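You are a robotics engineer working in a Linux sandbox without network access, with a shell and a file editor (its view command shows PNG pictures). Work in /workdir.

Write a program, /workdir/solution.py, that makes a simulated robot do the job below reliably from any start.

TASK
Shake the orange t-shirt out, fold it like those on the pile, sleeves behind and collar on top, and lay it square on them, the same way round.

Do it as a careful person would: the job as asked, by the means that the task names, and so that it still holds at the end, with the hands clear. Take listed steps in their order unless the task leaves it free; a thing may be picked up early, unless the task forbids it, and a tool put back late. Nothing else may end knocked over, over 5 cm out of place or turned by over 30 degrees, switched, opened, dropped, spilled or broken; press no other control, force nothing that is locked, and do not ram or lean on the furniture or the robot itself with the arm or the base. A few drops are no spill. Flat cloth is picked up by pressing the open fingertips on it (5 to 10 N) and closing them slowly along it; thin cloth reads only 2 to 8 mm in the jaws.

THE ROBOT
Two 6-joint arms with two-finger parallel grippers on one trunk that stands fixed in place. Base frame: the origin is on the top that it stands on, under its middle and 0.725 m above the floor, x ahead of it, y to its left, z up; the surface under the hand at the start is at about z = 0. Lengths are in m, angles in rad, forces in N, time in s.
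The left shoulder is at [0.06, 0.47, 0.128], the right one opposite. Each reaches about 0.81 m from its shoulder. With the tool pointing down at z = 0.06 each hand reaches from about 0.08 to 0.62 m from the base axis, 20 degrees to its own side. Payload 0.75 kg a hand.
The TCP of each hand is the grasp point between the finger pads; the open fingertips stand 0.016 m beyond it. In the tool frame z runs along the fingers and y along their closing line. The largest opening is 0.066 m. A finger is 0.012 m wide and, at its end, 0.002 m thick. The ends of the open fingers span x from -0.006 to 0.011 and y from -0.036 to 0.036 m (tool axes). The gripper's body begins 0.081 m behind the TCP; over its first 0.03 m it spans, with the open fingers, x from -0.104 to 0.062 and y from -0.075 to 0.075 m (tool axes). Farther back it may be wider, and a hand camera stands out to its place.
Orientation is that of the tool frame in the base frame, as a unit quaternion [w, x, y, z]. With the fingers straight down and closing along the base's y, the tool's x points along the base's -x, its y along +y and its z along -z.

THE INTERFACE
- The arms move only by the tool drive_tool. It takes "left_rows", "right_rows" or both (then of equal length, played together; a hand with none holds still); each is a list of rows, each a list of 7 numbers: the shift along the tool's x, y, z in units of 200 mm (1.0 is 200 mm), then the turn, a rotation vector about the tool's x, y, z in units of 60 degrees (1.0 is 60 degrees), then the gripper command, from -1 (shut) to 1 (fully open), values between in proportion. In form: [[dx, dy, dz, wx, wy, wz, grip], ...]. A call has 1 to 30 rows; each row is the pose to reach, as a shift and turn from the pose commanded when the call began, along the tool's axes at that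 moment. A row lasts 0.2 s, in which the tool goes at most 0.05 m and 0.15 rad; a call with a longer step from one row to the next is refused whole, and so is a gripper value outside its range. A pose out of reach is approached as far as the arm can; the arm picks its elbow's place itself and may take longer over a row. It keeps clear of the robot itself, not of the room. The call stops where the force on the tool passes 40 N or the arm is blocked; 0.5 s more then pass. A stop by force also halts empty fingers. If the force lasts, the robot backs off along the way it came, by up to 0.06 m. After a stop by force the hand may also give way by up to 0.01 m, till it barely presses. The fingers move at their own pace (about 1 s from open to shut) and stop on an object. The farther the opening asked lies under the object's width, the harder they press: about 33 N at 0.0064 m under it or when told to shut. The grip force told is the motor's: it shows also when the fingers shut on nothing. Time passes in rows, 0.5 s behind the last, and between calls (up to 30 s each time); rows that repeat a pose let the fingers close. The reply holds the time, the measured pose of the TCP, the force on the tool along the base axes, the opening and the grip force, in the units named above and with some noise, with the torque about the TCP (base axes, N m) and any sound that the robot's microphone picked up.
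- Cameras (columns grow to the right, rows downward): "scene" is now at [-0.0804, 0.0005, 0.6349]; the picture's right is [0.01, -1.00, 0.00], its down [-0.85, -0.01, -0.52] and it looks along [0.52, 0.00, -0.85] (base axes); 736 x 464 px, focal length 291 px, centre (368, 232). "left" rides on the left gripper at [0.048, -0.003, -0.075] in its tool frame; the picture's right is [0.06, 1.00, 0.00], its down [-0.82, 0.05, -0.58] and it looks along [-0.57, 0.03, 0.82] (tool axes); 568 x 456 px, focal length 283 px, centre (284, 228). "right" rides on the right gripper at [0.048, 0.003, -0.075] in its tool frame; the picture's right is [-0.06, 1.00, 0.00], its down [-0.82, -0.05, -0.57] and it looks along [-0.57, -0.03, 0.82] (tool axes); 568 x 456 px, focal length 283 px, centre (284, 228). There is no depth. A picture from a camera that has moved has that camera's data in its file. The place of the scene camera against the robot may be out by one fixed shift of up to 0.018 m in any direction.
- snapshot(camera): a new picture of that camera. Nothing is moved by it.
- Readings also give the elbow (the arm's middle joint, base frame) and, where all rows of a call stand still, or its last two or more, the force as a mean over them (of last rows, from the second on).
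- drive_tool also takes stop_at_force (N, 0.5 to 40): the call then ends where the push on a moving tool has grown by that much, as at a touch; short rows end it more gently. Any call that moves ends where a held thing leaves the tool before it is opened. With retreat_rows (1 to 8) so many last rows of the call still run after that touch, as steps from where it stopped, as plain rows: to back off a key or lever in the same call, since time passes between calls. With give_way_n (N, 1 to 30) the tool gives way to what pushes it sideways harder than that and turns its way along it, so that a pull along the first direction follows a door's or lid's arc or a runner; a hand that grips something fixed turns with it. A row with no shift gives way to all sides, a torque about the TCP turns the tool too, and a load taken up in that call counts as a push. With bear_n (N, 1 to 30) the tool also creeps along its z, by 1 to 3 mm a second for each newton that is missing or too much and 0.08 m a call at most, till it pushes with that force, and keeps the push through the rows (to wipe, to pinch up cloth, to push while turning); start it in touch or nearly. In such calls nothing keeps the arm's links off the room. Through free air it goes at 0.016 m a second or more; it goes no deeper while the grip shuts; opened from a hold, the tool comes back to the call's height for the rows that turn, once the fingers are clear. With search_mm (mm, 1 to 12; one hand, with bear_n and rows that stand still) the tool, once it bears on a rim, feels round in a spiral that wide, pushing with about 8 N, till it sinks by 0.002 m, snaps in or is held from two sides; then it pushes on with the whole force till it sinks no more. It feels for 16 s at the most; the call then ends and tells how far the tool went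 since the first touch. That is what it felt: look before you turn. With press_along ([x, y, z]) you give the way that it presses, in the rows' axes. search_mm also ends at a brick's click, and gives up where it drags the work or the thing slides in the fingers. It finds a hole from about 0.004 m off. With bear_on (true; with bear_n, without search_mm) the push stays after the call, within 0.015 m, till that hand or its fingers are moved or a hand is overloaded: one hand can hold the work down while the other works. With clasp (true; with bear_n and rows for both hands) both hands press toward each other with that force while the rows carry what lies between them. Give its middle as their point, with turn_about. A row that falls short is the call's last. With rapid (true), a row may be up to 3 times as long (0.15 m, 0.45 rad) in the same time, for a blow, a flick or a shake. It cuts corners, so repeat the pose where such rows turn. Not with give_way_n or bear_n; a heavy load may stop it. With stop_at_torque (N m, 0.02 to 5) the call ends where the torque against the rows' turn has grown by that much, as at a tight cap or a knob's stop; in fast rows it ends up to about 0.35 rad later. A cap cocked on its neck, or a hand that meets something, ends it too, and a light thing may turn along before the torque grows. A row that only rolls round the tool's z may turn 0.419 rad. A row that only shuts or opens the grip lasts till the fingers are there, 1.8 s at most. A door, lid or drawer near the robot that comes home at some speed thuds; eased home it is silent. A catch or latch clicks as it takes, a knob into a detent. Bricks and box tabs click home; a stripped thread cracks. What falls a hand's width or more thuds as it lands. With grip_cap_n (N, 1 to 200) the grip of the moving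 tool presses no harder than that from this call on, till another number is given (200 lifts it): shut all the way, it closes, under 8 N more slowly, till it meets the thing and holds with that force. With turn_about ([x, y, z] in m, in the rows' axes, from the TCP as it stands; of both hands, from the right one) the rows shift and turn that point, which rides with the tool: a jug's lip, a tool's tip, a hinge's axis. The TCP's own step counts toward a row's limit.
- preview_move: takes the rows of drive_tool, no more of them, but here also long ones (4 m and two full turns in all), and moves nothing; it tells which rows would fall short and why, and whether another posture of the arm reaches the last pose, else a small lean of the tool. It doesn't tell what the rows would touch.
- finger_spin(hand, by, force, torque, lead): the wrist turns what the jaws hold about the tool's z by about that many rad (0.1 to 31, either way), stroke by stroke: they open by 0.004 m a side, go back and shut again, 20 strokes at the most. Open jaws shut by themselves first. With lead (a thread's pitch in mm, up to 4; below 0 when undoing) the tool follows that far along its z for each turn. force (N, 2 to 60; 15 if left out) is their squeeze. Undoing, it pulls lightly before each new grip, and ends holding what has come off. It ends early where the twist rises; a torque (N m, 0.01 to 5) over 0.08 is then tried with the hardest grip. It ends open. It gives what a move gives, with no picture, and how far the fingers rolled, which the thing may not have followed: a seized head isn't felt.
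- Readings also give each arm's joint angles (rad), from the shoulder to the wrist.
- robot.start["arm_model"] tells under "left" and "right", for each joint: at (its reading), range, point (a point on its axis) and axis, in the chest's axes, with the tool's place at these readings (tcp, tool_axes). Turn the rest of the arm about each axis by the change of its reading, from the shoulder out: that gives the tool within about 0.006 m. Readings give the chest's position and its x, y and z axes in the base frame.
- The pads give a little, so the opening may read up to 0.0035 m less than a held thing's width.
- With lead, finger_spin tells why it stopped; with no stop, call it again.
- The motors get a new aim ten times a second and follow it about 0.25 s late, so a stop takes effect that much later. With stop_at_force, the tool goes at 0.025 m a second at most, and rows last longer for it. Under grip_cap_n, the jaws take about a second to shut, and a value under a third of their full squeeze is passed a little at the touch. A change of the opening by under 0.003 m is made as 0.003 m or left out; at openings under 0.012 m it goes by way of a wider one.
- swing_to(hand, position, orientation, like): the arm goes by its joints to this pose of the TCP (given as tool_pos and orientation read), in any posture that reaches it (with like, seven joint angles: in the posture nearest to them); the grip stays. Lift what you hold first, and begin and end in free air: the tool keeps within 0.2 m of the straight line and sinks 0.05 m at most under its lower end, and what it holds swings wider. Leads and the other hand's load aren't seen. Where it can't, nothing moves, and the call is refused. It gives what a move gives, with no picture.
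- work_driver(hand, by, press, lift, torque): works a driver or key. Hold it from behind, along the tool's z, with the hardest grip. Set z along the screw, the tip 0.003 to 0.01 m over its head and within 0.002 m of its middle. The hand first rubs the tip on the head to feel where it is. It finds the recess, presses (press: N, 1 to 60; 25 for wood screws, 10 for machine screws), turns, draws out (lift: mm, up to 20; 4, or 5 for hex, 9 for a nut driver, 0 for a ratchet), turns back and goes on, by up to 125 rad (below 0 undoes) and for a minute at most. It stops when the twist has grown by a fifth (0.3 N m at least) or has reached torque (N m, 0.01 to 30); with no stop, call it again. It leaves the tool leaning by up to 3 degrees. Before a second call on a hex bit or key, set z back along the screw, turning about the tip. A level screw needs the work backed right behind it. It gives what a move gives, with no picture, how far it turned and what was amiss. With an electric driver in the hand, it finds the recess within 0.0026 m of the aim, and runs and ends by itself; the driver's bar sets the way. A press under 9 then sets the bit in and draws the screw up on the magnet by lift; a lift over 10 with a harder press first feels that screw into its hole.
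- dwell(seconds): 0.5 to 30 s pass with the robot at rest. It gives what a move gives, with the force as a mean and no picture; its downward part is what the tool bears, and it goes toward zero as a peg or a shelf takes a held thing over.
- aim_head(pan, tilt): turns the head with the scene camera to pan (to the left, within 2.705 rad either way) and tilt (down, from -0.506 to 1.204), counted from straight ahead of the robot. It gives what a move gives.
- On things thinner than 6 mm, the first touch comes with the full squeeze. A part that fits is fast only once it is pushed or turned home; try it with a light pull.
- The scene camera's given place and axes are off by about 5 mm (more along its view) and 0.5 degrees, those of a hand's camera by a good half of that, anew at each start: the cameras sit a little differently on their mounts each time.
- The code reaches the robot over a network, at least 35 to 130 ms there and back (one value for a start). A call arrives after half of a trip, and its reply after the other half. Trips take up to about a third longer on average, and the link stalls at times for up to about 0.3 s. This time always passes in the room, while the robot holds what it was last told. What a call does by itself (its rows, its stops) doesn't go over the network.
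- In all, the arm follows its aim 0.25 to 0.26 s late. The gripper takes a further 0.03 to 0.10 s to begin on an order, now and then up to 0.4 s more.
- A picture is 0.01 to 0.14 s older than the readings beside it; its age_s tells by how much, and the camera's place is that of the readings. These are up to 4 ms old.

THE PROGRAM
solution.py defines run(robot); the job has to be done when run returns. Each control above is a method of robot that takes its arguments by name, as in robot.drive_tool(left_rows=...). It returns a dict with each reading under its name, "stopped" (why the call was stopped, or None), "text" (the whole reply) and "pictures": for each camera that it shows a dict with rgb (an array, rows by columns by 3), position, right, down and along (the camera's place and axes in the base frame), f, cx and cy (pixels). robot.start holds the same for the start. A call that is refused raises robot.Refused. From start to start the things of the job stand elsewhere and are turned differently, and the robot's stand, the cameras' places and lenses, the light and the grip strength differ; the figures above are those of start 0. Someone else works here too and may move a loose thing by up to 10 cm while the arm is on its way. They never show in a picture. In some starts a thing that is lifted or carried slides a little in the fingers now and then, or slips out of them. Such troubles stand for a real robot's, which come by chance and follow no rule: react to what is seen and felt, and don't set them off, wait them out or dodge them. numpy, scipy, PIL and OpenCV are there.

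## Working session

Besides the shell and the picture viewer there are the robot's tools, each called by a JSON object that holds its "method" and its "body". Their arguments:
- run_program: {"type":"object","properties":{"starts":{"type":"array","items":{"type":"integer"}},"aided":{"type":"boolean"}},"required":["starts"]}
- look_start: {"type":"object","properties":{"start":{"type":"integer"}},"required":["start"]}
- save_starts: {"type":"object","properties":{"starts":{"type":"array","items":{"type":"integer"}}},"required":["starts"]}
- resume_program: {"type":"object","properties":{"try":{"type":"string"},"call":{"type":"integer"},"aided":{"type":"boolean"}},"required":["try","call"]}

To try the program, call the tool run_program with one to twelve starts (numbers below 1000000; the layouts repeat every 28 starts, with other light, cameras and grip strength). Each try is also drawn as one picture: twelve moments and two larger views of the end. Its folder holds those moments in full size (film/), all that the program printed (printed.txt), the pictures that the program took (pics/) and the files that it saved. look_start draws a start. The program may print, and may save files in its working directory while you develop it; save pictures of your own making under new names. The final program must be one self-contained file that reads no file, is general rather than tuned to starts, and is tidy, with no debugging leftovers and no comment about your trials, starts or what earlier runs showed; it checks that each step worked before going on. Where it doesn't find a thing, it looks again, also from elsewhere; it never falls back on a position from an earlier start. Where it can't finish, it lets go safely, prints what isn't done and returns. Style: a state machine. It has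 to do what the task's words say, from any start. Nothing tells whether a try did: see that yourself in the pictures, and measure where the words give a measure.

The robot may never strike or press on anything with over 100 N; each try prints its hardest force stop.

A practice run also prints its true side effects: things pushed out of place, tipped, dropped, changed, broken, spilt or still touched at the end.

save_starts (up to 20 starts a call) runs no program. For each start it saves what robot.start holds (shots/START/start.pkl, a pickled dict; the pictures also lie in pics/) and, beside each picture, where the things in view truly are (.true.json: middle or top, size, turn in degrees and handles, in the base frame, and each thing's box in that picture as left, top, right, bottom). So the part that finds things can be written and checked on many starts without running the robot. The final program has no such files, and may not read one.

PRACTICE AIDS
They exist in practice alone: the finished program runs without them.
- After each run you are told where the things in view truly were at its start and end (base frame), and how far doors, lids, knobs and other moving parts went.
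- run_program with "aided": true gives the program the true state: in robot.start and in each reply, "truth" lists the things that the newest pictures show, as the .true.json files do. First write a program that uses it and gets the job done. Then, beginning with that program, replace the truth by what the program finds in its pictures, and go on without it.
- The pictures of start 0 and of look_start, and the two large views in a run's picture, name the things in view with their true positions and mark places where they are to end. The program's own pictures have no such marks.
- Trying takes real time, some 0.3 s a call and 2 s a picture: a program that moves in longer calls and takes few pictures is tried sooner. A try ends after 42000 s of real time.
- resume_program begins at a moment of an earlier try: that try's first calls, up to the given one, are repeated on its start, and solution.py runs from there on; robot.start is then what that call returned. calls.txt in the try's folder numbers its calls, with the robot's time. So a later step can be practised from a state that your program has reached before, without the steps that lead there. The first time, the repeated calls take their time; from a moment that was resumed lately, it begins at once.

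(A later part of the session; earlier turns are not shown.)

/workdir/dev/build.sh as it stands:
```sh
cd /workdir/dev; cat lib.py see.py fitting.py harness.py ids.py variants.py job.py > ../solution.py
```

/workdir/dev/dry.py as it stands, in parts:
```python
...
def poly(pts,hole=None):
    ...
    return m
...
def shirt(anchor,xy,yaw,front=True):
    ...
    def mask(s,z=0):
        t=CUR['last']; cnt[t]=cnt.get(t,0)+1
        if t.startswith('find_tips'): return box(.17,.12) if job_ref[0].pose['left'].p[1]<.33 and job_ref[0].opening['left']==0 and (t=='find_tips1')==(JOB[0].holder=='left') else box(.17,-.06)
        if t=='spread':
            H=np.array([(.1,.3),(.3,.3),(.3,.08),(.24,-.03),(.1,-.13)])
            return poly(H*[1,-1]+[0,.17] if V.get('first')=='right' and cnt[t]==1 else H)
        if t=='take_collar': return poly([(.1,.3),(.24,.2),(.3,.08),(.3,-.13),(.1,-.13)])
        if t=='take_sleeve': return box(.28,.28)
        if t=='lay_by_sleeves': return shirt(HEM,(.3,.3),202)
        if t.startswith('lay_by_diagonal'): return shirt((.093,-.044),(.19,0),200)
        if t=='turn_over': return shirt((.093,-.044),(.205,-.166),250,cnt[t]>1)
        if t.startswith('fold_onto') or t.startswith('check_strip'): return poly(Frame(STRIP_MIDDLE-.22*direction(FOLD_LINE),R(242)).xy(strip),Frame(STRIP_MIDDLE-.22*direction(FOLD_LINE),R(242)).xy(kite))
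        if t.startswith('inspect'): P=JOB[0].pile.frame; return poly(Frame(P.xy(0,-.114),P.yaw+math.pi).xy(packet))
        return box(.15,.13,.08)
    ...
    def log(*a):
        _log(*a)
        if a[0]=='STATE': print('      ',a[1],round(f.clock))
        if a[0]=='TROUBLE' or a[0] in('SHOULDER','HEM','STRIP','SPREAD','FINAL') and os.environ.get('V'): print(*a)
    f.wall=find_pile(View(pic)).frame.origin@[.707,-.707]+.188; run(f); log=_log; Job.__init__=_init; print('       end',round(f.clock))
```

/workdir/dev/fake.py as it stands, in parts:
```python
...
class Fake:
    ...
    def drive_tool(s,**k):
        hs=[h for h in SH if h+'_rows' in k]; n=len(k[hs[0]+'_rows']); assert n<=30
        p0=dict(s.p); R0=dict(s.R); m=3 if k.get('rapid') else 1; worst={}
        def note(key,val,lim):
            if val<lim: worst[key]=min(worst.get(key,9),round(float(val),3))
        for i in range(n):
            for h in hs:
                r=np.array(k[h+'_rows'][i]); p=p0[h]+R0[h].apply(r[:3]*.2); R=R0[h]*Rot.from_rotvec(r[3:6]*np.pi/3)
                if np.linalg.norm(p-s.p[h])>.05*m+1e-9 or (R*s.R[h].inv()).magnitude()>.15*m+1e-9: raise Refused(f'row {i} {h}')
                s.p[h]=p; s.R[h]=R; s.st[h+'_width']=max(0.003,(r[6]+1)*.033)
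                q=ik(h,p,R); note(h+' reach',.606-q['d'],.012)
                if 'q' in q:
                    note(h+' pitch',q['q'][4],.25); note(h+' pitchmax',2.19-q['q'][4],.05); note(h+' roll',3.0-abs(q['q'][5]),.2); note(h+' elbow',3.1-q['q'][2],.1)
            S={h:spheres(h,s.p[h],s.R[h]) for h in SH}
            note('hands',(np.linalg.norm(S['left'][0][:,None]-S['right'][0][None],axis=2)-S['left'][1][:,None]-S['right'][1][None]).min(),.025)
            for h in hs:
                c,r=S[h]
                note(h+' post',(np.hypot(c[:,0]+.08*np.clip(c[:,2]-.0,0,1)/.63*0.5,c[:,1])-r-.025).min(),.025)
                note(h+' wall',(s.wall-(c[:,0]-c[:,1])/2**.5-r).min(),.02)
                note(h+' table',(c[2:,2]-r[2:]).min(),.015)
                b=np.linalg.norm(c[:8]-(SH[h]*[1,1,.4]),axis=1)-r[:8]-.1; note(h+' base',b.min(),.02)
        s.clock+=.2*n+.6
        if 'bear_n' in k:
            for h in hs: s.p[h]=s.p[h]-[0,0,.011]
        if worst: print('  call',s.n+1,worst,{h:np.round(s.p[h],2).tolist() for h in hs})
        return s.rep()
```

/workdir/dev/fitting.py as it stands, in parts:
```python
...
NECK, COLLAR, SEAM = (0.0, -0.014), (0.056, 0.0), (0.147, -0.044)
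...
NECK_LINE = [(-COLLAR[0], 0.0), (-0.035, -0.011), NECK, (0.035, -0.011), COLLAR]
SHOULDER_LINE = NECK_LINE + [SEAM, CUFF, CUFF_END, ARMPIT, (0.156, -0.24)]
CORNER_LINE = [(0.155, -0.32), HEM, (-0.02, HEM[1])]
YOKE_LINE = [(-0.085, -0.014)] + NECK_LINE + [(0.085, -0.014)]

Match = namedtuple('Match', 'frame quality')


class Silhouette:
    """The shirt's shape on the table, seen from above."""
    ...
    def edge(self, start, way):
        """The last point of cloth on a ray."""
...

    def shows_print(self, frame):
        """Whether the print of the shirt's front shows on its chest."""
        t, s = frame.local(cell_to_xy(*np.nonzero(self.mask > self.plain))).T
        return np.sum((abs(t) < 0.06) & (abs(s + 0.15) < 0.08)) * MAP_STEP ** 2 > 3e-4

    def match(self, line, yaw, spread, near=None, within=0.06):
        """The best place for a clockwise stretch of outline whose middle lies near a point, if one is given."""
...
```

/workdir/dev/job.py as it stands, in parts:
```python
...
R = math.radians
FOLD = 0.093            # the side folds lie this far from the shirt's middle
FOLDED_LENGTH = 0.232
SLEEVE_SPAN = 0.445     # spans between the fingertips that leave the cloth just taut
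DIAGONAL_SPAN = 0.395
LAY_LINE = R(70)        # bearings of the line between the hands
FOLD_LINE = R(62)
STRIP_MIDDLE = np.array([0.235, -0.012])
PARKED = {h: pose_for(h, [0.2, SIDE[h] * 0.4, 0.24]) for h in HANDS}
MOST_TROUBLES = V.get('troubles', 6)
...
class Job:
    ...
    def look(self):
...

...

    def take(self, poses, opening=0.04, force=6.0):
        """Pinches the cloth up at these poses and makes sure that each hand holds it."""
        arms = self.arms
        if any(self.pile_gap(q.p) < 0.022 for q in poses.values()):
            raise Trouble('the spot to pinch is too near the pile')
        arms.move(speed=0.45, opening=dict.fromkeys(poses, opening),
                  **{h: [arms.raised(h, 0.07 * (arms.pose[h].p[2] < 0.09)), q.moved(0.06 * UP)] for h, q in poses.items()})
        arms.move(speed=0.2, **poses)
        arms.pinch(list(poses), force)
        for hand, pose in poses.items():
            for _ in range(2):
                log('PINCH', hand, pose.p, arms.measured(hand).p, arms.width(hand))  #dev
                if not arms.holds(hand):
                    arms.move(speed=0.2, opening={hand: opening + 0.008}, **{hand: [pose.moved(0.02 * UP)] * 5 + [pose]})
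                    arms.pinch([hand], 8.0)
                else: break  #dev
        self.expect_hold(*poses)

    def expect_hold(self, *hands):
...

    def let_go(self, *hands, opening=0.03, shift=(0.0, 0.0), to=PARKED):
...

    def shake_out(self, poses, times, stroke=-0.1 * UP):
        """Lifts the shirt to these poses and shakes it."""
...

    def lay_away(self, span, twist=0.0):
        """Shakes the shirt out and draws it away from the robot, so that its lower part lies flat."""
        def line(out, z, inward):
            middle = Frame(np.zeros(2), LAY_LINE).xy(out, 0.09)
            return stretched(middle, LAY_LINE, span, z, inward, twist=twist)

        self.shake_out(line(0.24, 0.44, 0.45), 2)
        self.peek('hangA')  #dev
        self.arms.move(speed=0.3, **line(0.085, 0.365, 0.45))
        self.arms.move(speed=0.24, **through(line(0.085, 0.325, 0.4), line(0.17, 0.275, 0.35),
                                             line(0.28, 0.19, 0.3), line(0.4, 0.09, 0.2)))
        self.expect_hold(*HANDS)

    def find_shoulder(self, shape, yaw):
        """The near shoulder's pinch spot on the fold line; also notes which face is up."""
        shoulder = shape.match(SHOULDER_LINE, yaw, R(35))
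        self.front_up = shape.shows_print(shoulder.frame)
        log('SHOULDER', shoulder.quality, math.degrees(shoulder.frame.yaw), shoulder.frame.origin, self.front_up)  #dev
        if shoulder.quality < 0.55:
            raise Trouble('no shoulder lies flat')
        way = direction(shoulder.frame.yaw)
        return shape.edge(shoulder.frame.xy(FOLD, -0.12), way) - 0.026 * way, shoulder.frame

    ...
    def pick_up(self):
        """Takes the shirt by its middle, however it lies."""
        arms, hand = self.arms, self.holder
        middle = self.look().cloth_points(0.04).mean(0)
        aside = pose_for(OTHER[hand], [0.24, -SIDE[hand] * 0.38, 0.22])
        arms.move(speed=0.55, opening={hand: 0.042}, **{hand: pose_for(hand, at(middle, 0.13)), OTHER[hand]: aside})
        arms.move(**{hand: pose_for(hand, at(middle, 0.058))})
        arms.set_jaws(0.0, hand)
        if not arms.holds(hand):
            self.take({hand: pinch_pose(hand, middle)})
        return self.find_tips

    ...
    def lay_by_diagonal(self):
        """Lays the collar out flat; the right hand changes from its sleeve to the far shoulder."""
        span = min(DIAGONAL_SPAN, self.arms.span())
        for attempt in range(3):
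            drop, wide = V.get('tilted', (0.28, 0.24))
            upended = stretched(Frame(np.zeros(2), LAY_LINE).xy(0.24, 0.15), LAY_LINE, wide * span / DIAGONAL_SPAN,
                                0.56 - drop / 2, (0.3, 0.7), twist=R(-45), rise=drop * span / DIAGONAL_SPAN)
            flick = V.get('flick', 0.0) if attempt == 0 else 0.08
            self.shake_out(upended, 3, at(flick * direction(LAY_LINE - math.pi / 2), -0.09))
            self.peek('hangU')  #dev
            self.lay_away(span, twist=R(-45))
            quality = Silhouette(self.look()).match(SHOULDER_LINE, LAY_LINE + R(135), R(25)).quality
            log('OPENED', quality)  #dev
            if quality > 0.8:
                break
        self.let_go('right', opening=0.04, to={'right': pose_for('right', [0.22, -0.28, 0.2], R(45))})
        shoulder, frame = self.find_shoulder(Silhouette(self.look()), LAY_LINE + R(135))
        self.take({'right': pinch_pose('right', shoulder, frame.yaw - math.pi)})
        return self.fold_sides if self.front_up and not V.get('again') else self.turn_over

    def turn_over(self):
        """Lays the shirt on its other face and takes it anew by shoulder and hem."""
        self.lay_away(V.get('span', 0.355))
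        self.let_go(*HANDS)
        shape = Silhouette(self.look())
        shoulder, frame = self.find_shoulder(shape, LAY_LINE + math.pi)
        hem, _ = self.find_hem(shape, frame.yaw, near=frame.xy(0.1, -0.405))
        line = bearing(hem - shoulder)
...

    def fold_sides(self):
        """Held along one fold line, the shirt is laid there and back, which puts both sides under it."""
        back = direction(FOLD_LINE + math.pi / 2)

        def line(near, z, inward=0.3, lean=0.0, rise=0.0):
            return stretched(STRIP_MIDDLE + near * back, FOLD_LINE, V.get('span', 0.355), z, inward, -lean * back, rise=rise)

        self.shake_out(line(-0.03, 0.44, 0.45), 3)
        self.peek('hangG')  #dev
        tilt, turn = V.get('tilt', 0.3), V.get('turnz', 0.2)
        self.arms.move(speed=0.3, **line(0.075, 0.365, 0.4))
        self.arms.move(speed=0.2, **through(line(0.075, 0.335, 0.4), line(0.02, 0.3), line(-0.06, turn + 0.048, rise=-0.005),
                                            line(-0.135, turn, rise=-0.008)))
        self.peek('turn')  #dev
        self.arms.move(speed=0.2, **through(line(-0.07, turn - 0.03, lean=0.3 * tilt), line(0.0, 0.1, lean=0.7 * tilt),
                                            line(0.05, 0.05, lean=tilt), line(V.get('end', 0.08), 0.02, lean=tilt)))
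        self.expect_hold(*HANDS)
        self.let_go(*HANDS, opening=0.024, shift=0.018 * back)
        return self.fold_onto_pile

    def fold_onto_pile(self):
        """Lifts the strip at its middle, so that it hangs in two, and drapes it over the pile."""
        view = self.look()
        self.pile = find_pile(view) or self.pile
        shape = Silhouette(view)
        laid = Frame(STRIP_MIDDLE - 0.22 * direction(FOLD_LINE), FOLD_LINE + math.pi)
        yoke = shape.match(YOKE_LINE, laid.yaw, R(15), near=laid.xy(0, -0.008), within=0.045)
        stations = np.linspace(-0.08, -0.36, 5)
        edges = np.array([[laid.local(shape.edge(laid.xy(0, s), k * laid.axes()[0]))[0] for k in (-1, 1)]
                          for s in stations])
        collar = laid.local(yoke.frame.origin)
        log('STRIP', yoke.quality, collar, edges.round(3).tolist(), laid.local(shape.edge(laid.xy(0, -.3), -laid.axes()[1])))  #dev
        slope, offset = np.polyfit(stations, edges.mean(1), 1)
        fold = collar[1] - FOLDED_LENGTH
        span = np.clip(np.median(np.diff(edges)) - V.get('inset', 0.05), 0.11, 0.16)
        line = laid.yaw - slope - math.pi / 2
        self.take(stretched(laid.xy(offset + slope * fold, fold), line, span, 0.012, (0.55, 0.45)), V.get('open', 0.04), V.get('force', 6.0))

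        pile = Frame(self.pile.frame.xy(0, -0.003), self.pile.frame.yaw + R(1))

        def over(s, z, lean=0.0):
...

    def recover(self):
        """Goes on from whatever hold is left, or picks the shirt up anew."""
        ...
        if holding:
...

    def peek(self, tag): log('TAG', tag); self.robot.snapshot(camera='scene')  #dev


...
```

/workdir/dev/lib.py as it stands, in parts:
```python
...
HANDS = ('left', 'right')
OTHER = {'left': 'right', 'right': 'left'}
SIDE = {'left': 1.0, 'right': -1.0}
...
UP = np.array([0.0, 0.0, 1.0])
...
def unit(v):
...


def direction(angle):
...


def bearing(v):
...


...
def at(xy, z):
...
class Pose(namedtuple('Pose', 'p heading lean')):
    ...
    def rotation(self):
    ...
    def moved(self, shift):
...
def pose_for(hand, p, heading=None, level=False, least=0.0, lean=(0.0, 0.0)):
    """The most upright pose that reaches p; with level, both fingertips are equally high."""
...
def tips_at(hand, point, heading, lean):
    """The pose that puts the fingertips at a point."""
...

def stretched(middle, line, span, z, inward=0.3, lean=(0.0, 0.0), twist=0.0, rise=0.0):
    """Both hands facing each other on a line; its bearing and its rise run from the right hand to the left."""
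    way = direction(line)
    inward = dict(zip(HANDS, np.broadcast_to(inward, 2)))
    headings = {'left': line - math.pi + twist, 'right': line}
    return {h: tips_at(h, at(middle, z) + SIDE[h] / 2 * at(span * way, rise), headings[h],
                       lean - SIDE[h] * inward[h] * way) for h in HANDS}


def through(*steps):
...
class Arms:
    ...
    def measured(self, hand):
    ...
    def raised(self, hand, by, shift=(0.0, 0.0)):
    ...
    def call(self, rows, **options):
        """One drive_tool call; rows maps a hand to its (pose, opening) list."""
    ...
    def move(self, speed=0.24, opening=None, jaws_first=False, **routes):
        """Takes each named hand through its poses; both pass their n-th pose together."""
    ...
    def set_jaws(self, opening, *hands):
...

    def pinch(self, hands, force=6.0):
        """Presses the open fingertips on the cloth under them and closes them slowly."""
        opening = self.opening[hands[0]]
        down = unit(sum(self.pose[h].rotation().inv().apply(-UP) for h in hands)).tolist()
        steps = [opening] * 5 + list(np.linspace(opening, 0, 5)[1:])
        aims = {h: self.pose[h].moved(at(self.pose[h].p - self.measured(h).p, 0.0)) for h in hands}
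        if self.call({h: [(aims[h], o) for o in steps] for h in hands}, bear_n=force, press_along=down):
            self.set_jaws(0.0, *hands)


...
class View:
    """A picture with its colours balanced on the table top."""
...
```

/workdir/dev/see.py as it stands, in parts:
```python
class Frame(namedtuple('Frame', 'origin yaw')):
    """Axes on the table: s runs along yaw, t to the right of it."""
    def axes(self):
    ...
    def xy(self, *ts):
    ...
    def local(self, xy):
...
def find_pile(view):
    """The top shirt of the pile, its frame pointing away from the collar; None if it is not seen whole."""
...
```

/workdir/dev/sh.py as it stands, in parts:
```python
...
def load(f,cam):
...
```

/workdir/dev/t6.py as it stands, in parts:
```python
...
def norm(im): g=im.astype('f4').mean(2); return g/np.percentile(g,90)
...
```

View /workdir/dev/o.png

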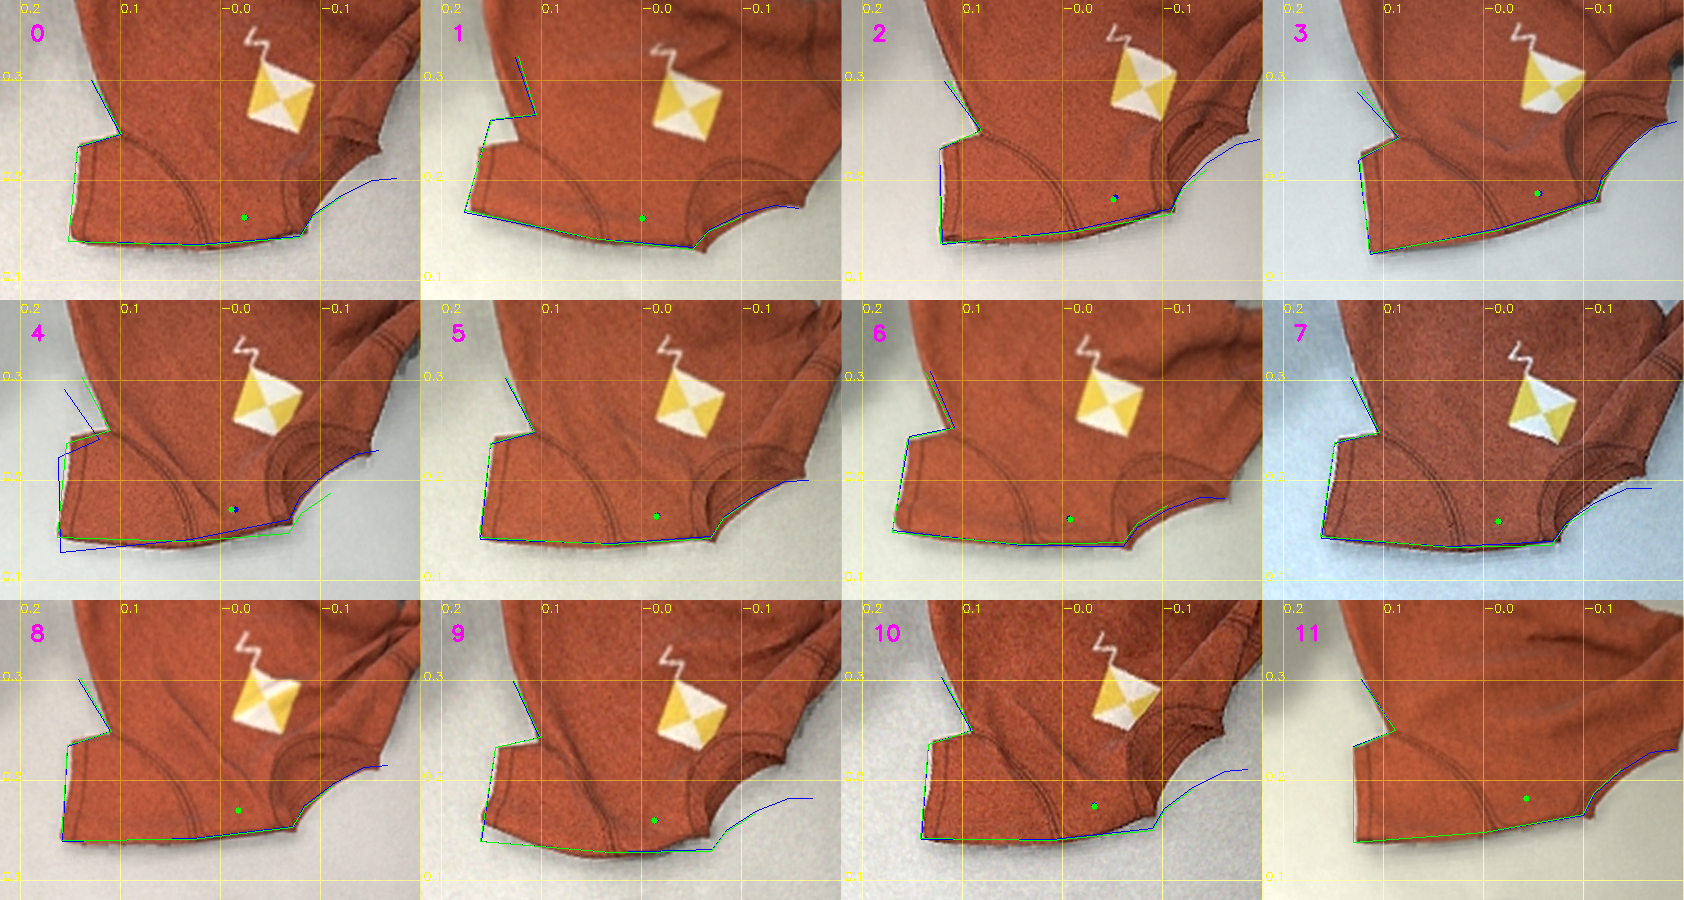

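```bash
cd /workdir/dev; python3 - <<'E'
import re
f=open('fitting.py').read()
f=f.replace("SHOULDER_LINE = NECK_LINE + [SEAM,","SHOULDER_LINE = NECK_LINE[2:] + [SEAM,")
open('fitting.py','w').write(f)

l=open('lib.py').read()
l=l.replace('''def stretched(middle, line, span, z, inward=0.3, lean=(0.0, 0.0), twist=0.0, rise=0.0):''','''def stretched(middle, line, span, z, inward=0.3, lean=(0.0, 0.0), twist=(0.0, 0.0), rise=0.0):''')
l=l.replace('''    inward = dict(zip(HANDS, np.broadcast_to(inward, 2)))
    headings = {'left': line - math.pi + twist, 'right': line}
    return {h: tips_at(h, at(middle, z) + SIDE[h] / 2 * at(span * way, rise), headings[h],
                       lean - SIDE[h] * inward[h] * way) for h in HANDS}''','''    headings = np.add((line - math.pi, line), twist)
    return {h: tips_at(h, at(middle, z) + SIDE[h] / 2 * at(span * way, rise), heading, tilt - SIDE[h] * bow * way)
            for h, heading, bow, tilt in zip(HANDS, headings, np.broadcast_to(inward, 2), np.broadcast_to(lean, (2, 2)))}''')
l=l.replace('''    def pinch(self, hands, force=6.0):
        """Presses the open fingertips on the cloth under them and closes them slowly."""
        opening = self.opening[hands[0]]
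        down = unit(sum(self.pose[h].rotation().inv().apply(-UP) for h in hands)).tolist()
        steps = [opening] * 5 + list(np.linspace(opening, 0, 5)[1:])
        aims = {h: self.pose[h].moved(at(self.pose[h].p - self.measured(h).p, 0.0)) for h in hands}
        if self.call({h: [(aims[h], o) for o in steps] for h in hands}, bear_n=force, press_along=down):
            self.set_jaws(0.0, *hands)''','''    def pinch(self, hands, force=6.0, sweep=np.zeros(3)):
        """Presses the open fingertips on the cloth under them and closes them slowly, moving by sweep meanwhile."""
        opening = self.opening[hands[0]]
        down = unit(sum(self.pose[h].rotation().inv().apply(-UP) for h in hands)).tolist()
        steps = [0.0] * 4 + list(np.linspace(0, 1, 5 + 3 * sweep.any()))
        aims = {h: self.pose[h].moved(at(self.pose[h].p - self.measured(h).p, 0.0)) for h in hands}
        rows = {h: [(aims[h].moved(k * sweep), (1 - k) * opening) for k in steps] for h in hands}
        if self.call(rows, bear_n=force, press_along=down):
            self.set_jaws(0.0, *hands)''')
open('lib.py','w').write(l)

j=open('job.py').read()
j=j.replace("STRIP_MIDDLE = np.array([0.235, -0.012])","STRIP_MIDDLE = np.array([0.19, -0.101])")
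j=j.replace("FOLDED_LENGTH = 0.232","FOLDED_LENGTH = 0.222")
j=j.replace("def take(self, poses, opening=0.04, force=6.0):","def take(self, poses, opening=0.04, force=6.0, sweep=np.zeros(3)):")
j=j.replace("arms.pinch(list(poses), force)","arms.pinch(list(poses), force, sweep)").replace("arms.pinch([hand], 8.0)","arms.pinch([hand], 8.0, sweep)")
j=j.replace("def lay_away(self, span, twist=0.0):","def lay_away(self, span, twist=(0.0, 0.0)):")
j=j.replace("shoulder.quality < 0.55","shoulder.quality < 0.5").replace("shoulder.frame.xy(FOLD, -0.12)","shoulder.frame.xy(FOLD + 0.006, -0.12)")
a=j.index("        for attempt in range(3):"); b=j.index("        self.let_go('right', opening=0.04, to=")
j=j[:a]+'''        twist = (R(-45), 0.0)
        middle = Frame(np.zeros(2), LAY_LINE).xy(0.24, 0.15)
        self.shake_out(stretched(middle, LAY_LINE, 0.61 * span, 0.42, (0.3, 0.7), twist=twist, rise=0.71 * span), 3)
        self.lay_away(span, twist)
'''+j[b:]
j=j.replace("        return self.fold_sides if self.front_up and not V.get('again') else self.turn_over\n","        return self.fold_sides\n")
a=j.index("    def turn_over(self):"); b=j.index("    def recover(self):")
j=j[:a]+'''    def fold_sides(self):
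        """Held along one fold line, the shirt is laid there and back, which puts both sides under it."""
        back = direction(FOLD_LINE + math.pi / 2) * (1 if self.front_up else -1)

        def line(near, z, inward=0.3, lean=0.0, rise=0.0):
            leans = -lean * np.outer((V.get('tiltl', 0.7), 0.25), back)
            return stretched(STRIP_MIDDLE + near * back, FOLD_LINE, HELD_LENGTH, z, inward, leans, rise=rise)

        self.shake_out(stretched(STRIP_MIDDLE + (0.06, 0.06), FOLD_LINE, HELD_LENGTH, 0.44, 0.45), 3)
        turn = V.get('turnz', 0.2)
        self.arms.move(speed=0.3, **line(0.075, 0.365, 0.4))
        self.arms.move(speed=0.2, **through(line(0.075, 0.335, 0.4), line(0.02, 0.3), line(-0.06, turn + 0.048, rise=-0.005),
                                            line(-0.135, turn, rise=-0.008)))
        (n1, z1), (n2, z2) = V.get('down', ((0.0, 0.1), (0.05, 0.05)))
        self.arms.move(speed=0.2, **through(line(-0.07, turn - 0.03, lean=0.4), line(n1, z1, lean=0.9),
                                            line(n2, z2, lean=1.0), line(V.get('end', 0.08), 0.02, lean=1.0)))
        self.expect_hold(*HANDS)
        self.let_go(*HANDS, opening=0.024, shift=0.018 * back)
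        return self.fold_in_half

    def fold_in_half(self):
        """Takes the strip at its middle and draws it over its own hem, which turns the lower half under."""
        shape = Silhouette(self.look())
        strip = shape.band(Frame(STRIP_MIDDLE, FOLD_LINE), 0.13)
        log('STRIP', strip, strip.frame.local(shape.match(YOKE_LINE, FOLD_LINE + math.pi, R(15), near=strip.frame.xy(0, -0.21), within=0.045).frame.origin))  #dev
        span = np.clip(strip.width - 0.05, 0.11, 0.15)

        def across(s, z):
            return stretched(strip.frame.xy(0, s + V.get('mid', 0.005)), strip.frame.yaw + math.pi / 2, span, z, (0.2, 0.25),
                             twist=(0.0, -math.pi))

        self.take(across(0.0, 0.012), V.get('open', 0.056))
        path = V.get('peel', [(0.02, 0.07), (0.28, 0.07)])
        self.arms.move(speed=0.2, **through(*(across(*q) for q in path[:1]), across(0.14, (path[0][1] + path[1][1]) / 2)))  #dev
        self.peek('peel')  #dev
        self.arms.move(speed=0.2, **through(*(across(*q) for q in path[1:]), across(0.32, 0.05), across(0.345, 0.028)))
        self.expect_hold(*HANDS)
        self.let_go(*HANDS, shift=0.01 * direction(FOLD_LINE))
        self.packet = Frame(strip.frame.xy(0, 0.255), strip.frame.yaw)
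        return self.lay_on_pile

    def lay_on_pile(self):
        """Takes all layers at both shoulders, lets the fold hang and drapes the shirt over the pile."""
        view = self.look()
        self.pile = find_pile(view) or self.pile
        shape = Silhouette(view, 0.01)
        packet = shape.band(self.packet, 0.07)
        span, opening, tilt = V.get('span2', 0.135), 0.055, V.get('tilt2', 0.25)
        way = direction(packet.frame.yaw)
        right, left = (shape.edge(packet.frame.xy(k * span / 2, 0), -way) for k in (1, -1))
        log('PACKET', packet, packet.frame.local(left), packet.frame.local(right))  #dev
        frac = V.get('frac', 1.0)
        sweep = opening / 2 * at(frac * way, -math.sin(tilt))
        self.take(stretched((left + right) / 2 + V.get('bite', 0.008) * way, bearing(left - right), span, 0.012 - sweep[2],
                            (0.55, 0.45), tilt * way), opening, V.get('force', 6.0), sweep)

        pile = Frame(self.pile.frame.xy(0, -0.003), self.pile.frame.yaw + R(1))

        def over(s, z, lean=0.0):
            return stretched(pile.xy(0, s), pile.yaw + math.pi / 2, span, z, (0.8, 0.2), lean * direction(pile.yaw))

        self.arms.move(speed=0.2, **through({h: self.arms.raised(h, 0.1, 0.03 * way) for h in HANDS},
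                                            {h: self.arms.raised(h, 0.24, 0.12 * way) for h in HANDS}))
        self.peek('hangP')  #dev
        self.arms.move(speed=0.24, **through(over(0.12, 0.275), over(0.125, 0.245)))
        self.peek('ready')  #dev
        lean = V.get('lean3', 0.6)
        self.arms.move(speed=0.18, **through(over(0.09, 0.215), over(0.02, 0.16, 0.3 * lean), over(-0.045, 0.105, 0.7 * lean),
                                             over(V.get('last', -0.085), 0.064, lean)))
        self.peek('placed')  #dev
        self.let_go(*HANDS, opening=0.028, shift=-0.03 * direction(pile.yaw))
        self.peek('end')  #dev
        return None

'''+j[b:]
j=j.replace("DIAGONAL_SPAN = 0.395\n","DIAGONAL_SPAN = 0.395\nHELD_LENGTH = 0.357\n")
open('job.py','w').write(j)

f=open('fitting.py').read()
f=f.replace('''Match = namedtuple('Match', 'frame quality')
''','''Match = namedtuple('Match', 'frame quality')
Band = namedtuple('Band', 'frame width length ragged')
''')
f=f.replace('''    def shows_print(self, frame):''','''    def band(self, guess, half):
        """The cloth as a straight band, measured from half before to half behind the origin of a rough frame."""
        stations = np.linspace(-half, half, 9)
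        sides = np.array([[guess.local(self.edge(guess.xy(0, s), k * guess.axes()[0]))[0] for k in (-1, 1)]
                          for s in stations])
        slope, offset = np.polyfit(stations, sides.mean(1), 1)
        frame = Frame(guess.xy(offset, 0), guess.yaw - slope)
        width = np.median(np.diff(sides))
        t, s = frame.local(self.points).T
        low, high = np.percentile(s, [0.3, 99.7])
        return Band(Frame(frame.xy(0, (low + high) / 2), frame.yaw), width, high - low, abs(t).max() - width / 2)

    def shows_print(self, frame):''')
open('fitting.py','w').write(f)

d=open('dry.py').read()
a=d.index("        if t.startswith('fold_onto')"); b=d.index("        if t.startswith('inspect')")
d=d[:a]+'''        if t.startswith('fold_in_half'): return poly(Frame(STRIP_MIDDLE-.21*direction(FOLD_LINE),FOLD_LINE+math.pi).xy(strip),Frame(STRIP_MIDDLE-.21*direction(FOLD_LINE),FOLD_LINE+math.pi).xy(kite))
        if t.startswith('lay_on_pile'): return poly(Frame(STRIP_MIDDLE+.14*direction(FOLD_LINE),FOLD_LINE+math.pi).xy(packet),Frame(STRIP_MIDDLE+.14*direction(FOLD_LINE),FOLD_LINE+math.pi).xy(kite))
'''+d[b:]
d=d.replace("return shirt((.093,-.044),(.19,0),200)","return shirt((.093,-.044),(.19,0),200,not os.environ.get('BACK'))").replace("'STRIP',","'STRIP','PACKET',")
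open('dry.py','w').write(d)
E
cat > variants.py <<'E'

def variant(s):
    v=dict(troubles=0,turnz=[0.175,0.185][s%2],tiltl=[0.7,0.7,0.25][s%3],down=[((0.0,0.1),(0.05,0.05)),((-0.02,0.085),(0.025,0.04))][s%3>0],
           peel=[[(0.03,0.05),(0.28,0.05)],[(0.02,0.075),(0.28,0.075)],[(0.04,0.06),(0.26,0.11)],[(0.04,0.12),(0.24,0.12)]][s//3],
           open=[0.056,0.044][s//2%2],tilt2=[0.25,0.5][s%2],frac=[1.0,0.5][s//2%2],bite=[0.008,0.014][s//2%2],lean3=[0.6,0.35,0.8][s%3])
    return v
E
sh build.sh; V=1 python3 dry.py 0 1 6 11 2>&1 | grep -v "^       [a-z]" | cut -c1-220
```

```text
===== 0
  call 4 {'right wall': 0.013} {'left': [0.15, 0.13, 0.13], 'right': [0.24, -0.38, 0.22]}
  call 12 {'hands': 0.018} {'right': [0.17, 0.12, 0.08]}
SPREAD 0.15500000000000005 0.11100000000000002
HEM 1.0 201.91171808818555 [0.30045731 0.30101627]
SHOULDER 0.9879518072289156 200.0699961712044 [ 0.18009261 -0.10164687] True
  call 57 {'left pitch': -0.34} {'left': [0.2, 0.1, 0.04], 'right': [0.03, -0.22, 0.04]}
  call 58 {'left pitch': -0.36} {'left': [0.2, 0.4, 0.24], 'right': [0.2, -0.4, 0.24]}
STRIP Band(frame=Frame(origin=array([ 0.19208816, -0.09637931]), yaw=np.float64(1.0805656746980228)), width=np.float64(0.18800000000000006), length=np.float64(0.4167967645674674), ragged=np.float64(0.0013266467864867237)
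  call 60 {'hands': 0.024} {'left': [0.13, -0.06, 0.09], 'right': [0.26, -0.13, 0.09]}
  call 61 {'hands': 0.024} {'left': [0.13, -0.06, 0.03], 'right': [0.26, -0.13, 0.03]}
  call 62 {'hands': 0.024} {'left': [0.13, -0.06, 0.02], 'right': [0.26, -0.13, 0.02]}
  call 63 {'hands': 0.024} {'left': [0.2, 0.07, 0.07], 'right': [0.32, -0.0, 0.07]}
PACKET Band(frame=Frame(origin=array([0.31013745, 0.12421292]), yaw=np.float64(1.081994246126594)), width=np.float64(0.186), length=np.float64(0.22184438518490895), ragged=np.float64(0.0010136451106822209)) [-0.0675 -0.1
===== 1
  call 4 {'right wall': 0.005} {'left': [0.15, 0.13, 0.13], 'right': [0.24, -0.38, 0.22]}
  call 12 {'hands': 0.018} {'right': [0.17, 0.12, 0.08]}
SPREAD 0.15500000000000005 0.11100000000000002
HEM 1.0 201.91171808818555 [0.30045731 0.30101627]
SHOULDER 0.9879518072289156 200.0699961712044 [ 0.18009261 -0.10164687] True
  call 57 {'left pitch': -0.34} {'left': [0.2, 0.1, 0.04], 'right': [0.03, -0.22, 0.04]}
  call 58 {'left pitch': -0.36} {'left': [0.2, 0.4, 0.24], 'right': [0.2, -0.4, 0.24]}
STRIP Band(frame=Frame(origin=array([ 0.19208816, -0.09637931]), yaw=np.float64(1.0805656746980228)), width=np.float64(0.18800000000000006), length=np.float64(0.4167967645674674), ragged=np.float64(0.0013266467864867237)
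  call 60 {'hands': 0.024} {'left': [0.13, -0.06, 0.09], 'right': [0.26, -0.13, 0.09]}
  call 61 {'hands': 0.024} {'left': [0.13, -0.06, 0.03], 'right': [0.26, -0.13, 0.03]}
  call 62 {'hands': 0.024} {'left': [0.13, -0.06, 0.02], 'right': [0.26, -0.13, 0.02]}
  call 63 {'hands': 0.024} {'left': [0.2, 0.07, 0.07], 'right': [0.32, -0.0, 0.07]}
PACKET Band(frame=Frame(origin=array([0.31013745, 0.12421292]), yaw=np.float64(1.081994246126594)), width=np.float64(0.186), length=np.float64(0.22184438518490895), ragged=np.float64(0.0010136451106822209)) [-0.0675 -0.1
lay_on_pile: no room for the hand
TROUBLE no room for the hand
===== 6
  call 4 {'right wall': -0.01} {'left': [0.15, 0.13, 0.13], 'right': [0.24, -0.38, 0.22]}
  call 12 {'hands': 0.018} {'right': [0.17, 0.12, 0.09]}
SPREAD 0.15500000000000005 0.11100000000000002
HEM 1.0 201.91171808818555 [0.30045731 0.30101627]
SHOULDER 0.9879518072289156 200.0699961712044 [ 0.18009261 -0.10164687] True
  call 57 {'left pitch': -0.34} {'left': [0.2, 0.1, 0.04], 'right': [0.03, -0.22, 0.04]}
  call 58 {'left pitch': -0.36} {'left': [0.2, 0.4, 0.24], 'right': [0.2, -0.4, 0.24]}
STRIP Band(frame=Frame(origin=array([ 0.19208816, -0.09637931]), yaw=np.float64(1.0805656746980228)), width=np.float64(0.18800000000000006), length=np.float64(0.4167967645674674), ragged=np.float64(0.0013266467864867237)
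  call 60 {'hands': 0.024} {'left': [0.13, -0.06, 0.09], 'right': [0.26, -0.13, 0.09]}
  call 61 {'hands': 0.024} {'left': [0.13, -0.06, 0.03], 'right': [0.26, -0.13, 0.03]}
  call 62 {'hands': 0.024} {'left': [0.13, -0.06, 0.02], 'right': [0.26, -0.13, 0.02]}
  call 63 {'hands': 0.024} {'left': [0.2, 0.07, 0.1], 'right': [0.32, -0.0, 0.1]}
PACKET Band(frame=Frame(origin=array([0.31013745, 0.12421292]), yaw=np.float64(1.081994246126594)), width=np.float64(0.186), length=np.float64(0.22184438518490895), ragged=np.float64(0.0010136451106822209)) [-0.0675 -0.1
  call 75 {'right wall': 0.02} {'left': [0.32, -0.11, 0.08], 'right': [0.43, -0.21, 0.08]}
  call 77 {'right wall': 0.019} {'left': [0.2, 0.4, 0.24], 'right': [0.2, -0.4, 0.24]}
===== 11
  call 4 {'right wall': -0.005} {'left': [0.15, 0.13, 0.13], 'right': [0.24, -0.38, 0.22]}
  call 12 {'hands': 0.018} {'right': [0.17, 0.12, 0.09]}
SPREAD 0.15500000000000005 0.11100000000000002
HEM 1.0 201.91171808818555 [0.30045731 0.30101627]
SHOULDER 0.9879518072289156 200.0699961712044 [ 0.18009261 -0.10164687] True
STRIP Band(frame=Frame(origin=array([ 0.19208816, -0.09637931]), yaw=np.float64(1.0805656746980228)), width=np.float64(0.18800000000000006), length=np.float64(0.4167967645674674), ragged=np.float64(0.0013266467864867237)
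  call 60 {'hands': 0.024} {'left': [0.13, -0.06, 0.09], 'right': [0.26, -0.13, 0.09]}
  call 61 {'hands': 0.024} {'left': [0.13, -0.06, 0.03], 'right': [0.26, -0.13, 0.03]}
  call 62 {'hands': 0.024} {'left': [0.13, -0.06, 0.02], 'right': [0.26, -0.13, 0.02]}
  call 63 {'hands': 0.024} {'left': [0.2, 0.07, 0.14], 'right': [0.32, -0.0, 0.14]}
PACKET Band(frame=Frame(origin=array([0.31013745, 0.12421292]), yaw=np.float64(1.081994246126594)), width=np.float64(0.186), length=np.float64(0.22184438518490895), ragged=np.float64(0.0010136451106822209)) [-0.0675 -0.1
  call 68 {'left post': 0.021} {'left': [0.19, 0.07, 0.1], 'right': [0.33, -0.0, 0.1]}
  call 69 {'left post': 0.017} {'left': [0.19, 0.07, 0.04], 'right': [0.33, -0.0, 0.04]}
  call 70 {'left post': 0.017} {'left': [0.2, 0.08, 0.02], 'right': [0.33, 0.01, 0.02]}
  call 75 {'right roll': 0.06} {'left': [0.36, -0.07, 0.07], 'right': [0.46, -0.18, 0.08]}
  call 77 {'right roll': 0.05} {'left': [0.2, 0.4, 0.24], 'right': [0.2, -0.4, 0.24]}
```

```bash
cd /workdir/dev; python3 - <<'E'
j=open('job.py').read()
j=j.replace("(0.55, 0.45), tilt * way), opening,","(0.2, 0.25), tilt * way, ALIKE), opening,")
j=j.replace("""(0.2, 0.25),
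                             twist=(0.0, -math.pi))""","""(0.2, 0.25),
                             twist=ALIKE)""")
j=j.replace("span, z, (0.8, 0.2), lean * direction(pile.yaw))","span, z, (0.75, -0.15), np.outer((lean, min(lean, 0.45)), direction(pile.yaw)), ALIKE)")
j=j.replace("PARKED = {","ALIKE = (0.0, -math.pi)    # the twist that has both hands face the same way, so that they fit close together\nPARKED = {")
j=j.replace("line(n1, z1, lean=0.9)","line(n1, z1, (0.1, 0.3), 0.9)").replace("line(n2, z2, lean=1.0), line(V.get('end', 0.08), 0.02, lean=1.0)","line(n2, z2, (0.1, 0.3), 1.0), line(V.get('end', 0.08), 0.02, (0.1, 0.3), 1.0)")
j=j.replace("        aside = pose_for(OTHER[hand], [0.24, -SIDE[hand] * 0.38, 0.22])\n","").replace("OTHER[hand]: aside}","OTHER[hand]: PARKED[OTHER[hand]]}")
j=j.replace("log('STRIP', strip, ","log('STRIP', strip.frame.origin, math.degrees(strip.frame.yaw), *strip[1:], ").replace("log('PACKET', packet, ","log('PACKET', packet.frame.origin, math.degrees(packet.frame.yaw), *packet[1:], ")
open('job.py','w').write(j)
f=open('fake.py').read()
f=f.replace("                note(h+' table'","""                if hasattr(s,'pile'):
                    e=np.maximum(np.column_stack([abs(s.pile.local(c))-(.095,.115),c[:,2]-.042]),0); note(h+' pile',(np.linalg.norm(e,axis=1)-r)[1:].min(),.012)
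                note(h+' table'""")
open('fake.py','w').write(f)
d=open('dry.py').read()
d=d.replace("f.wall=find_pile","f.pile=find_pile(View(pic)).frame; f.wall=find_pile")
open('dry.py','w').write(d)
E
sed -i 's/tiltl=\[0.7,0.7,0.25\]/tiltl=[0.45,0.45,0.25]/' variants.py; sh build.sh; python3 dry.py 0 1 2 3 4 5 6 7 8 9 10 11 2>&1 | grep -v "^       [a-z]" | grep -v "call 4 \|call 12 \|{'hands': 0.02[34]}"| cut -c1-220; BACK=1 python3 dry.py 6 | tail -22; python3 -c "
import pickle;d=pickle.load(open('/workdir/shots/0/start.pkl','rb'));print(d['arm_model']['left'])" | cut -c1-1500
```

```text
===== 0
  call 68 {'hands': 0.022} {'left': [0.2, 0.06, 0.1], 'right': [0.32, -0.0, 0.1]}
  call 69 {'hands': 0.022} {'left': [0.2, 0.06, 0.04], 'right': [0.32, -0.0, 0.04]}
  call 70 {'hands': 0.022} {'left': [0.21, 0.09, 0.02], 'right': [0.34, 0.02, 0.02]}
  call 71 {'hands': 0.022} {'left': [0.27, 0.19, 0.26], 'right': [0.39, 0.13, 0.26]}
===== 1
  call 68 {'hands': 0.02} {'left': [0.2, 0.06, 0.1], 'right': [0.32, -0.01, 0.1]}
  call 69 {'hands': 0.02} {'left': [0.2, 0.06, 0.04], 'right': [0.32, -0.01, 0.04]}
  call 70 {'hands': 0.02} {'left': [0.21, 0.08, 0.02], 'right': [0.33, 0.02, 0.02]}
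  call 71 {'hands': 0.02} {'left': [0.27, 0.19, 0.26], 'right': [0.39, 0.12, 0.26]}
===== 2
  call 68 {'hands': 0.022} {'left': [0.2, 0.07, 0.1], 'right': [0.33, 0.0, 0.1]}
  call 69 {'hands': 0.022} {'left': [0.2, 0.07, 0.04], 'right': [0.33, 0.0, 0.04]}
  call 70 {'hands': 0.022} {'left': [0.21, 0.08, 0.02], 'right': [0.33, 0.01, 0.02]}
  call 71 {'hands': 0.022} {'left': [0.26, 0.19, 0.26], 'right': [0.39, 0.12, 0.26]}
===== 3
  call 68 {'hands': 0.02} {'left': [0.2, 0.06, 0.1], 'right': [0.32, -0.0, 0.1]}
  call 69 {'hands': 0.02} {'left': [0.2, 0.06, 0.04], 'right': [0.32, -0.0, 0.04]}
  call 70 {'hands': 0.02} {'left': [0.21, 0.08, 0.02], 'right': [0.33, 0.01, 0.02]}
  call 71 {'hands': 0.02} {'left': [0.26, 0.18, 0.26], 'right': [0.39, 0.12, 0.26]}
===== 4
  call 68 {'hands': 0.022} {'left': [0.2, 0.06, 0.1], 'right': [0.32, -0.0, 0.1]}
  call 69 {'hands': 0.022} {'left': [0.2, 0.06, 0.04], 'right': [0.32, -0.0, 0.04]}
  call 70 {'hands': 0.022} {'left': [0.21, 0.09, 0.02], 'right': [0.34, 0.02, 0.02]}
  call 71 {'hands': 0.022} {'left': [0.27, 0.19, 0.26], 'right': [0.39, 0.13, 0.26]}
===== 5
  call 68 {'hands': 0.02} {'left': [0.2, 0.06, 0.1], 'right': [0.32, -0.01, 0.1]}
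  call 69 {'hands': 0.02} {'left': [0.2, 0.06, 0.04], 'right': [0.32, -0.01, 0.04]}
  call 70 {'hands': 0.02} {'left': [0.21, 0.08, 0.02], 'right': [0.33, 0.02, 0.02]}
  call 71 {'hands': 0.02} {'left': [0.27, 0.19, 0.26], 'right': [0.39, 0.12, 0.26]}
  call 77 {'right wall': 0.019} {'left': [0.2, 0.4, 0.24], 'right': [0.2, -0.4, 0.24]}
===== 6
  call 68 {'hands': 0.022} {'left': [0.2, 0.07, 0.1], 'right': [0.33, 0.0, 0.1]}
  call 69 {'hands': 0.022} {'left': [0.2, 0.07, 0.04], 'right': [0.33, 0.0, 0.04]}
  call 70 {'hands': 0.022} {'left': [0.21, 0.08, 0.02], 'right': [0.33, 0.01, 0.02]}
  call 71 {'hands': 0.022} {'left': [0.26, 0.19, 0.26], 'right': [0.39, 0.12, 0.26]}
  call 75 {'right wall': 0.013} {'left': [0.32, -0.11, 0.08], 'right': [0.43, -0.21, 0.08]}
  call 77 {'right wall': 0.013} {'left': [0.2, 0.4, 0.24], 'right': [0.2, -0.4, 0.24]}
===== 7
  call 68 {'hands': 0.02} {'left': [0.2, 0.06, 0.1], 'right': [0.32, -0.0, 0.1]}
  call 69 {'hands': 0.02} {'left': [0.2, 0.06, 0.04], 'right': [0.32, -0.0, 0.04]}
  call 70 {'hands': 0.02, 'right pile': 0.011} {'left': [0.21, 0.08, 0.02], 'right': [0.33, 0.01, 0.02]}
  call 71 {'hands': 0.02} {'left': [0.26, 0.18, 0.26], 'right': [0.39, 0.12, 0.26]}
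  call 77 {'right wall': 0.02} {'left': [0.2, 0.4, 0.24], 'right': [0.2, -0.4, 0.24]}
===== 8
  call 68 {'hands': 0.022} {'left': [0.2, 0.06, 0.1], 'right': [0.32, -0.0, 0.1]}
  call 69 {'hands': 0.022} {'left': [0.2, 0.06, 0.04], 'right': [0.32, -0.0, 0.04]}
  call 70 {'hands': 0.022} {'left': [0.21, 0.09, 0.02], 'right': [0.34, 0.02, 0.02]}
  call 71 {'hands': 0.022} {'left': [0.27, 0.19, 0.26], 'right': [0.39, 0.13, 0.26]}
  call 75 {'left pile': 0.011} {'left': [0.35, -0.15, 0.07], 'right': [0.46, -0.25, 0.08]}
  call 77 {'left pile': 0.011} {'left': [0.2, 0.4, 0.24], 'right': [0.2, -0.4, 0.24]}
===== 9
  call 68 {'hands': 0.02} {'left': [0.2, 0.06, 0.1], 'right': [0.32, -0.01, 0.1]}
  call 69 {'hands': 0.02} {'left': [0.2, 0.06, 0.04], 'right': [0.32, -0.01, 0.04]}
  call 70 {'hands': 0.02} {'left': [0.21, 0.08, 0.02], 'right': [0.33, 0.02, 0.02]}
  call 71 {'hands': 0.02} {'left': [0.27, 0.19, 0.26], 'right': [0.39, 0.12, 0.26]}
===== 10
  call 68 {'hands': 0.022} {'left': [0.2, 0.07, 0.1], 'right': [0.33, 0.0, 0.1]}
  call 69 {'hands': 0.022} {'left': [0.2, 0.07, 0.04], 'right': [0.33, 0.0, 0.04]}
  call 70 {'hands': 0.022} {'left': [0.21, 0.08, 0.02], 'right': [0.33, 0.01, 0.02]}
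  call 71 {'hands': 0.022} {'left': [0.26, 0.19, 0.26], 'right': [0.39, 0.12, 0.26]}
===== 11
  call 68 {'hands': 0.02} {'left': [0.2, 0.06, 0.1], 'right': [0.32, -0.0, 0.1]}
  call 69 {'hands': 0.02} {'left': [0.2, 0.06, 0.04], 'right': [0.32, -0.0, 0.04]}
  call 70 {'hands': 0.02} {'left': [0.21, 0.08, 0.02], 'right': [0.33, 0.01, 0.02]}
  call 71 {'hands': 0.02} {'left': [0.26, 0.18, 0.26], 'right': [0.39, 0.12, 0.26]}
       pick_up 1
  call 4 {'right wall': -0.006} {'left': [0.15, 0.13, 0.13], 'right': [0.2, -0.4, 0.24]}
       find_tips 4
  call 12 {'hands': 0.018} {'right': [0.17, 0.12, 0.09]}
       spread 28
       take_sleeve 34
       lay_by_sleeves 42
       lay_by_diagonal 54
       fold_sides 72
       fold_in_half 86
  call 60 {'hands': 0.024} {'left': [0.13, -0.06, 0.09], 'right': [0.26, -0.13, 0.09]}
  call 61 {'hands': 0.024} {'left': [0.13, -0.06, 0.03], 'right': [0.26, -0.13, 0.03]}
  call 62 {'hands': 0.024} {'left': [0.13, -0.06, 0.02], 'right': [0.26, -0.13, 0.02]}
  call 63 {'hands': 0.024} {'left': [0.2, 0.07, 0.1], 'right': [0.32, -0.0, 0.1]}
       lay_on_pile 98
  call 68 {'hands': 0.022} {'left': [0.2, 0.07, 0.1], 'right': [0.33, 0.0, 0.1]}
  call 69 {'hands': 0.022} {'left': [0.2, 0.07, 0.04], 'right': [0.33, 0.0, 0.04]}
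  call 70 {'hands': 0.022} {'left': [0.21, 0.08, 0.02], 'right': [0.33, 0.01, 0.02]}
  call 71 {'hands': 0.022} {'left': [0.26, 0.19, 0.26], 'right': [0.39, 0.12, 0.26]}
  call 75 {'right wall': 0.013} {'left': [0.32, -0.11, 0.08], 'right': [0.43, -0.21, 0.08]}
  call 77 {'right wall': 0.013} {'left': [0.2, 0.4, 0.24], 'right': [0.2, -0.4, 0.24]}
       end 114
{'at': [0.29845, -0.17506, 0.0, 1.42017, -0.00052, 1.91323, 0.29775], 'range': [[-3.05433, 3.05433], [-1.81514, 1.22173], [0.0, 0.0], [0.03491, 3.10669], [-3.05433, 3.05433], [-1.8326, 2.19911], [-3.05433, 3.05433]], 'point': [[0.06, 0.47, -0.048], [0.06, 0.47, 0.0], [0.06, 0.47, 0.0], [0.0661, 0.4681, 0.3058], [0.2472, 0.4124, 0.3698], [0.3378, 0.3846, 0.4018], [0.3361, 0.3851, 0.2971]], 'axis': [[0.0, 0.0, -1.0], [0.294, 0.9558, 0.0], [0.0, 0.0, 0.0], [0.294, 0.9558, 0.0], [-0.9056, 0.2786, -0.3199], [0.2938, 0.9559, 0.0006], [0.0159, -0.0055, 0.9999]], 'slides': [False, False, False, False, False, False, False], 'tcp': [0.3347, 0.3857, 0.2021], 'tool_axes': [[-0.9999, -0.0005, 0.0151], [-0.0004, 1.0, 0.0055], [-0.0151, 0.0055, -0.9999]]}
```

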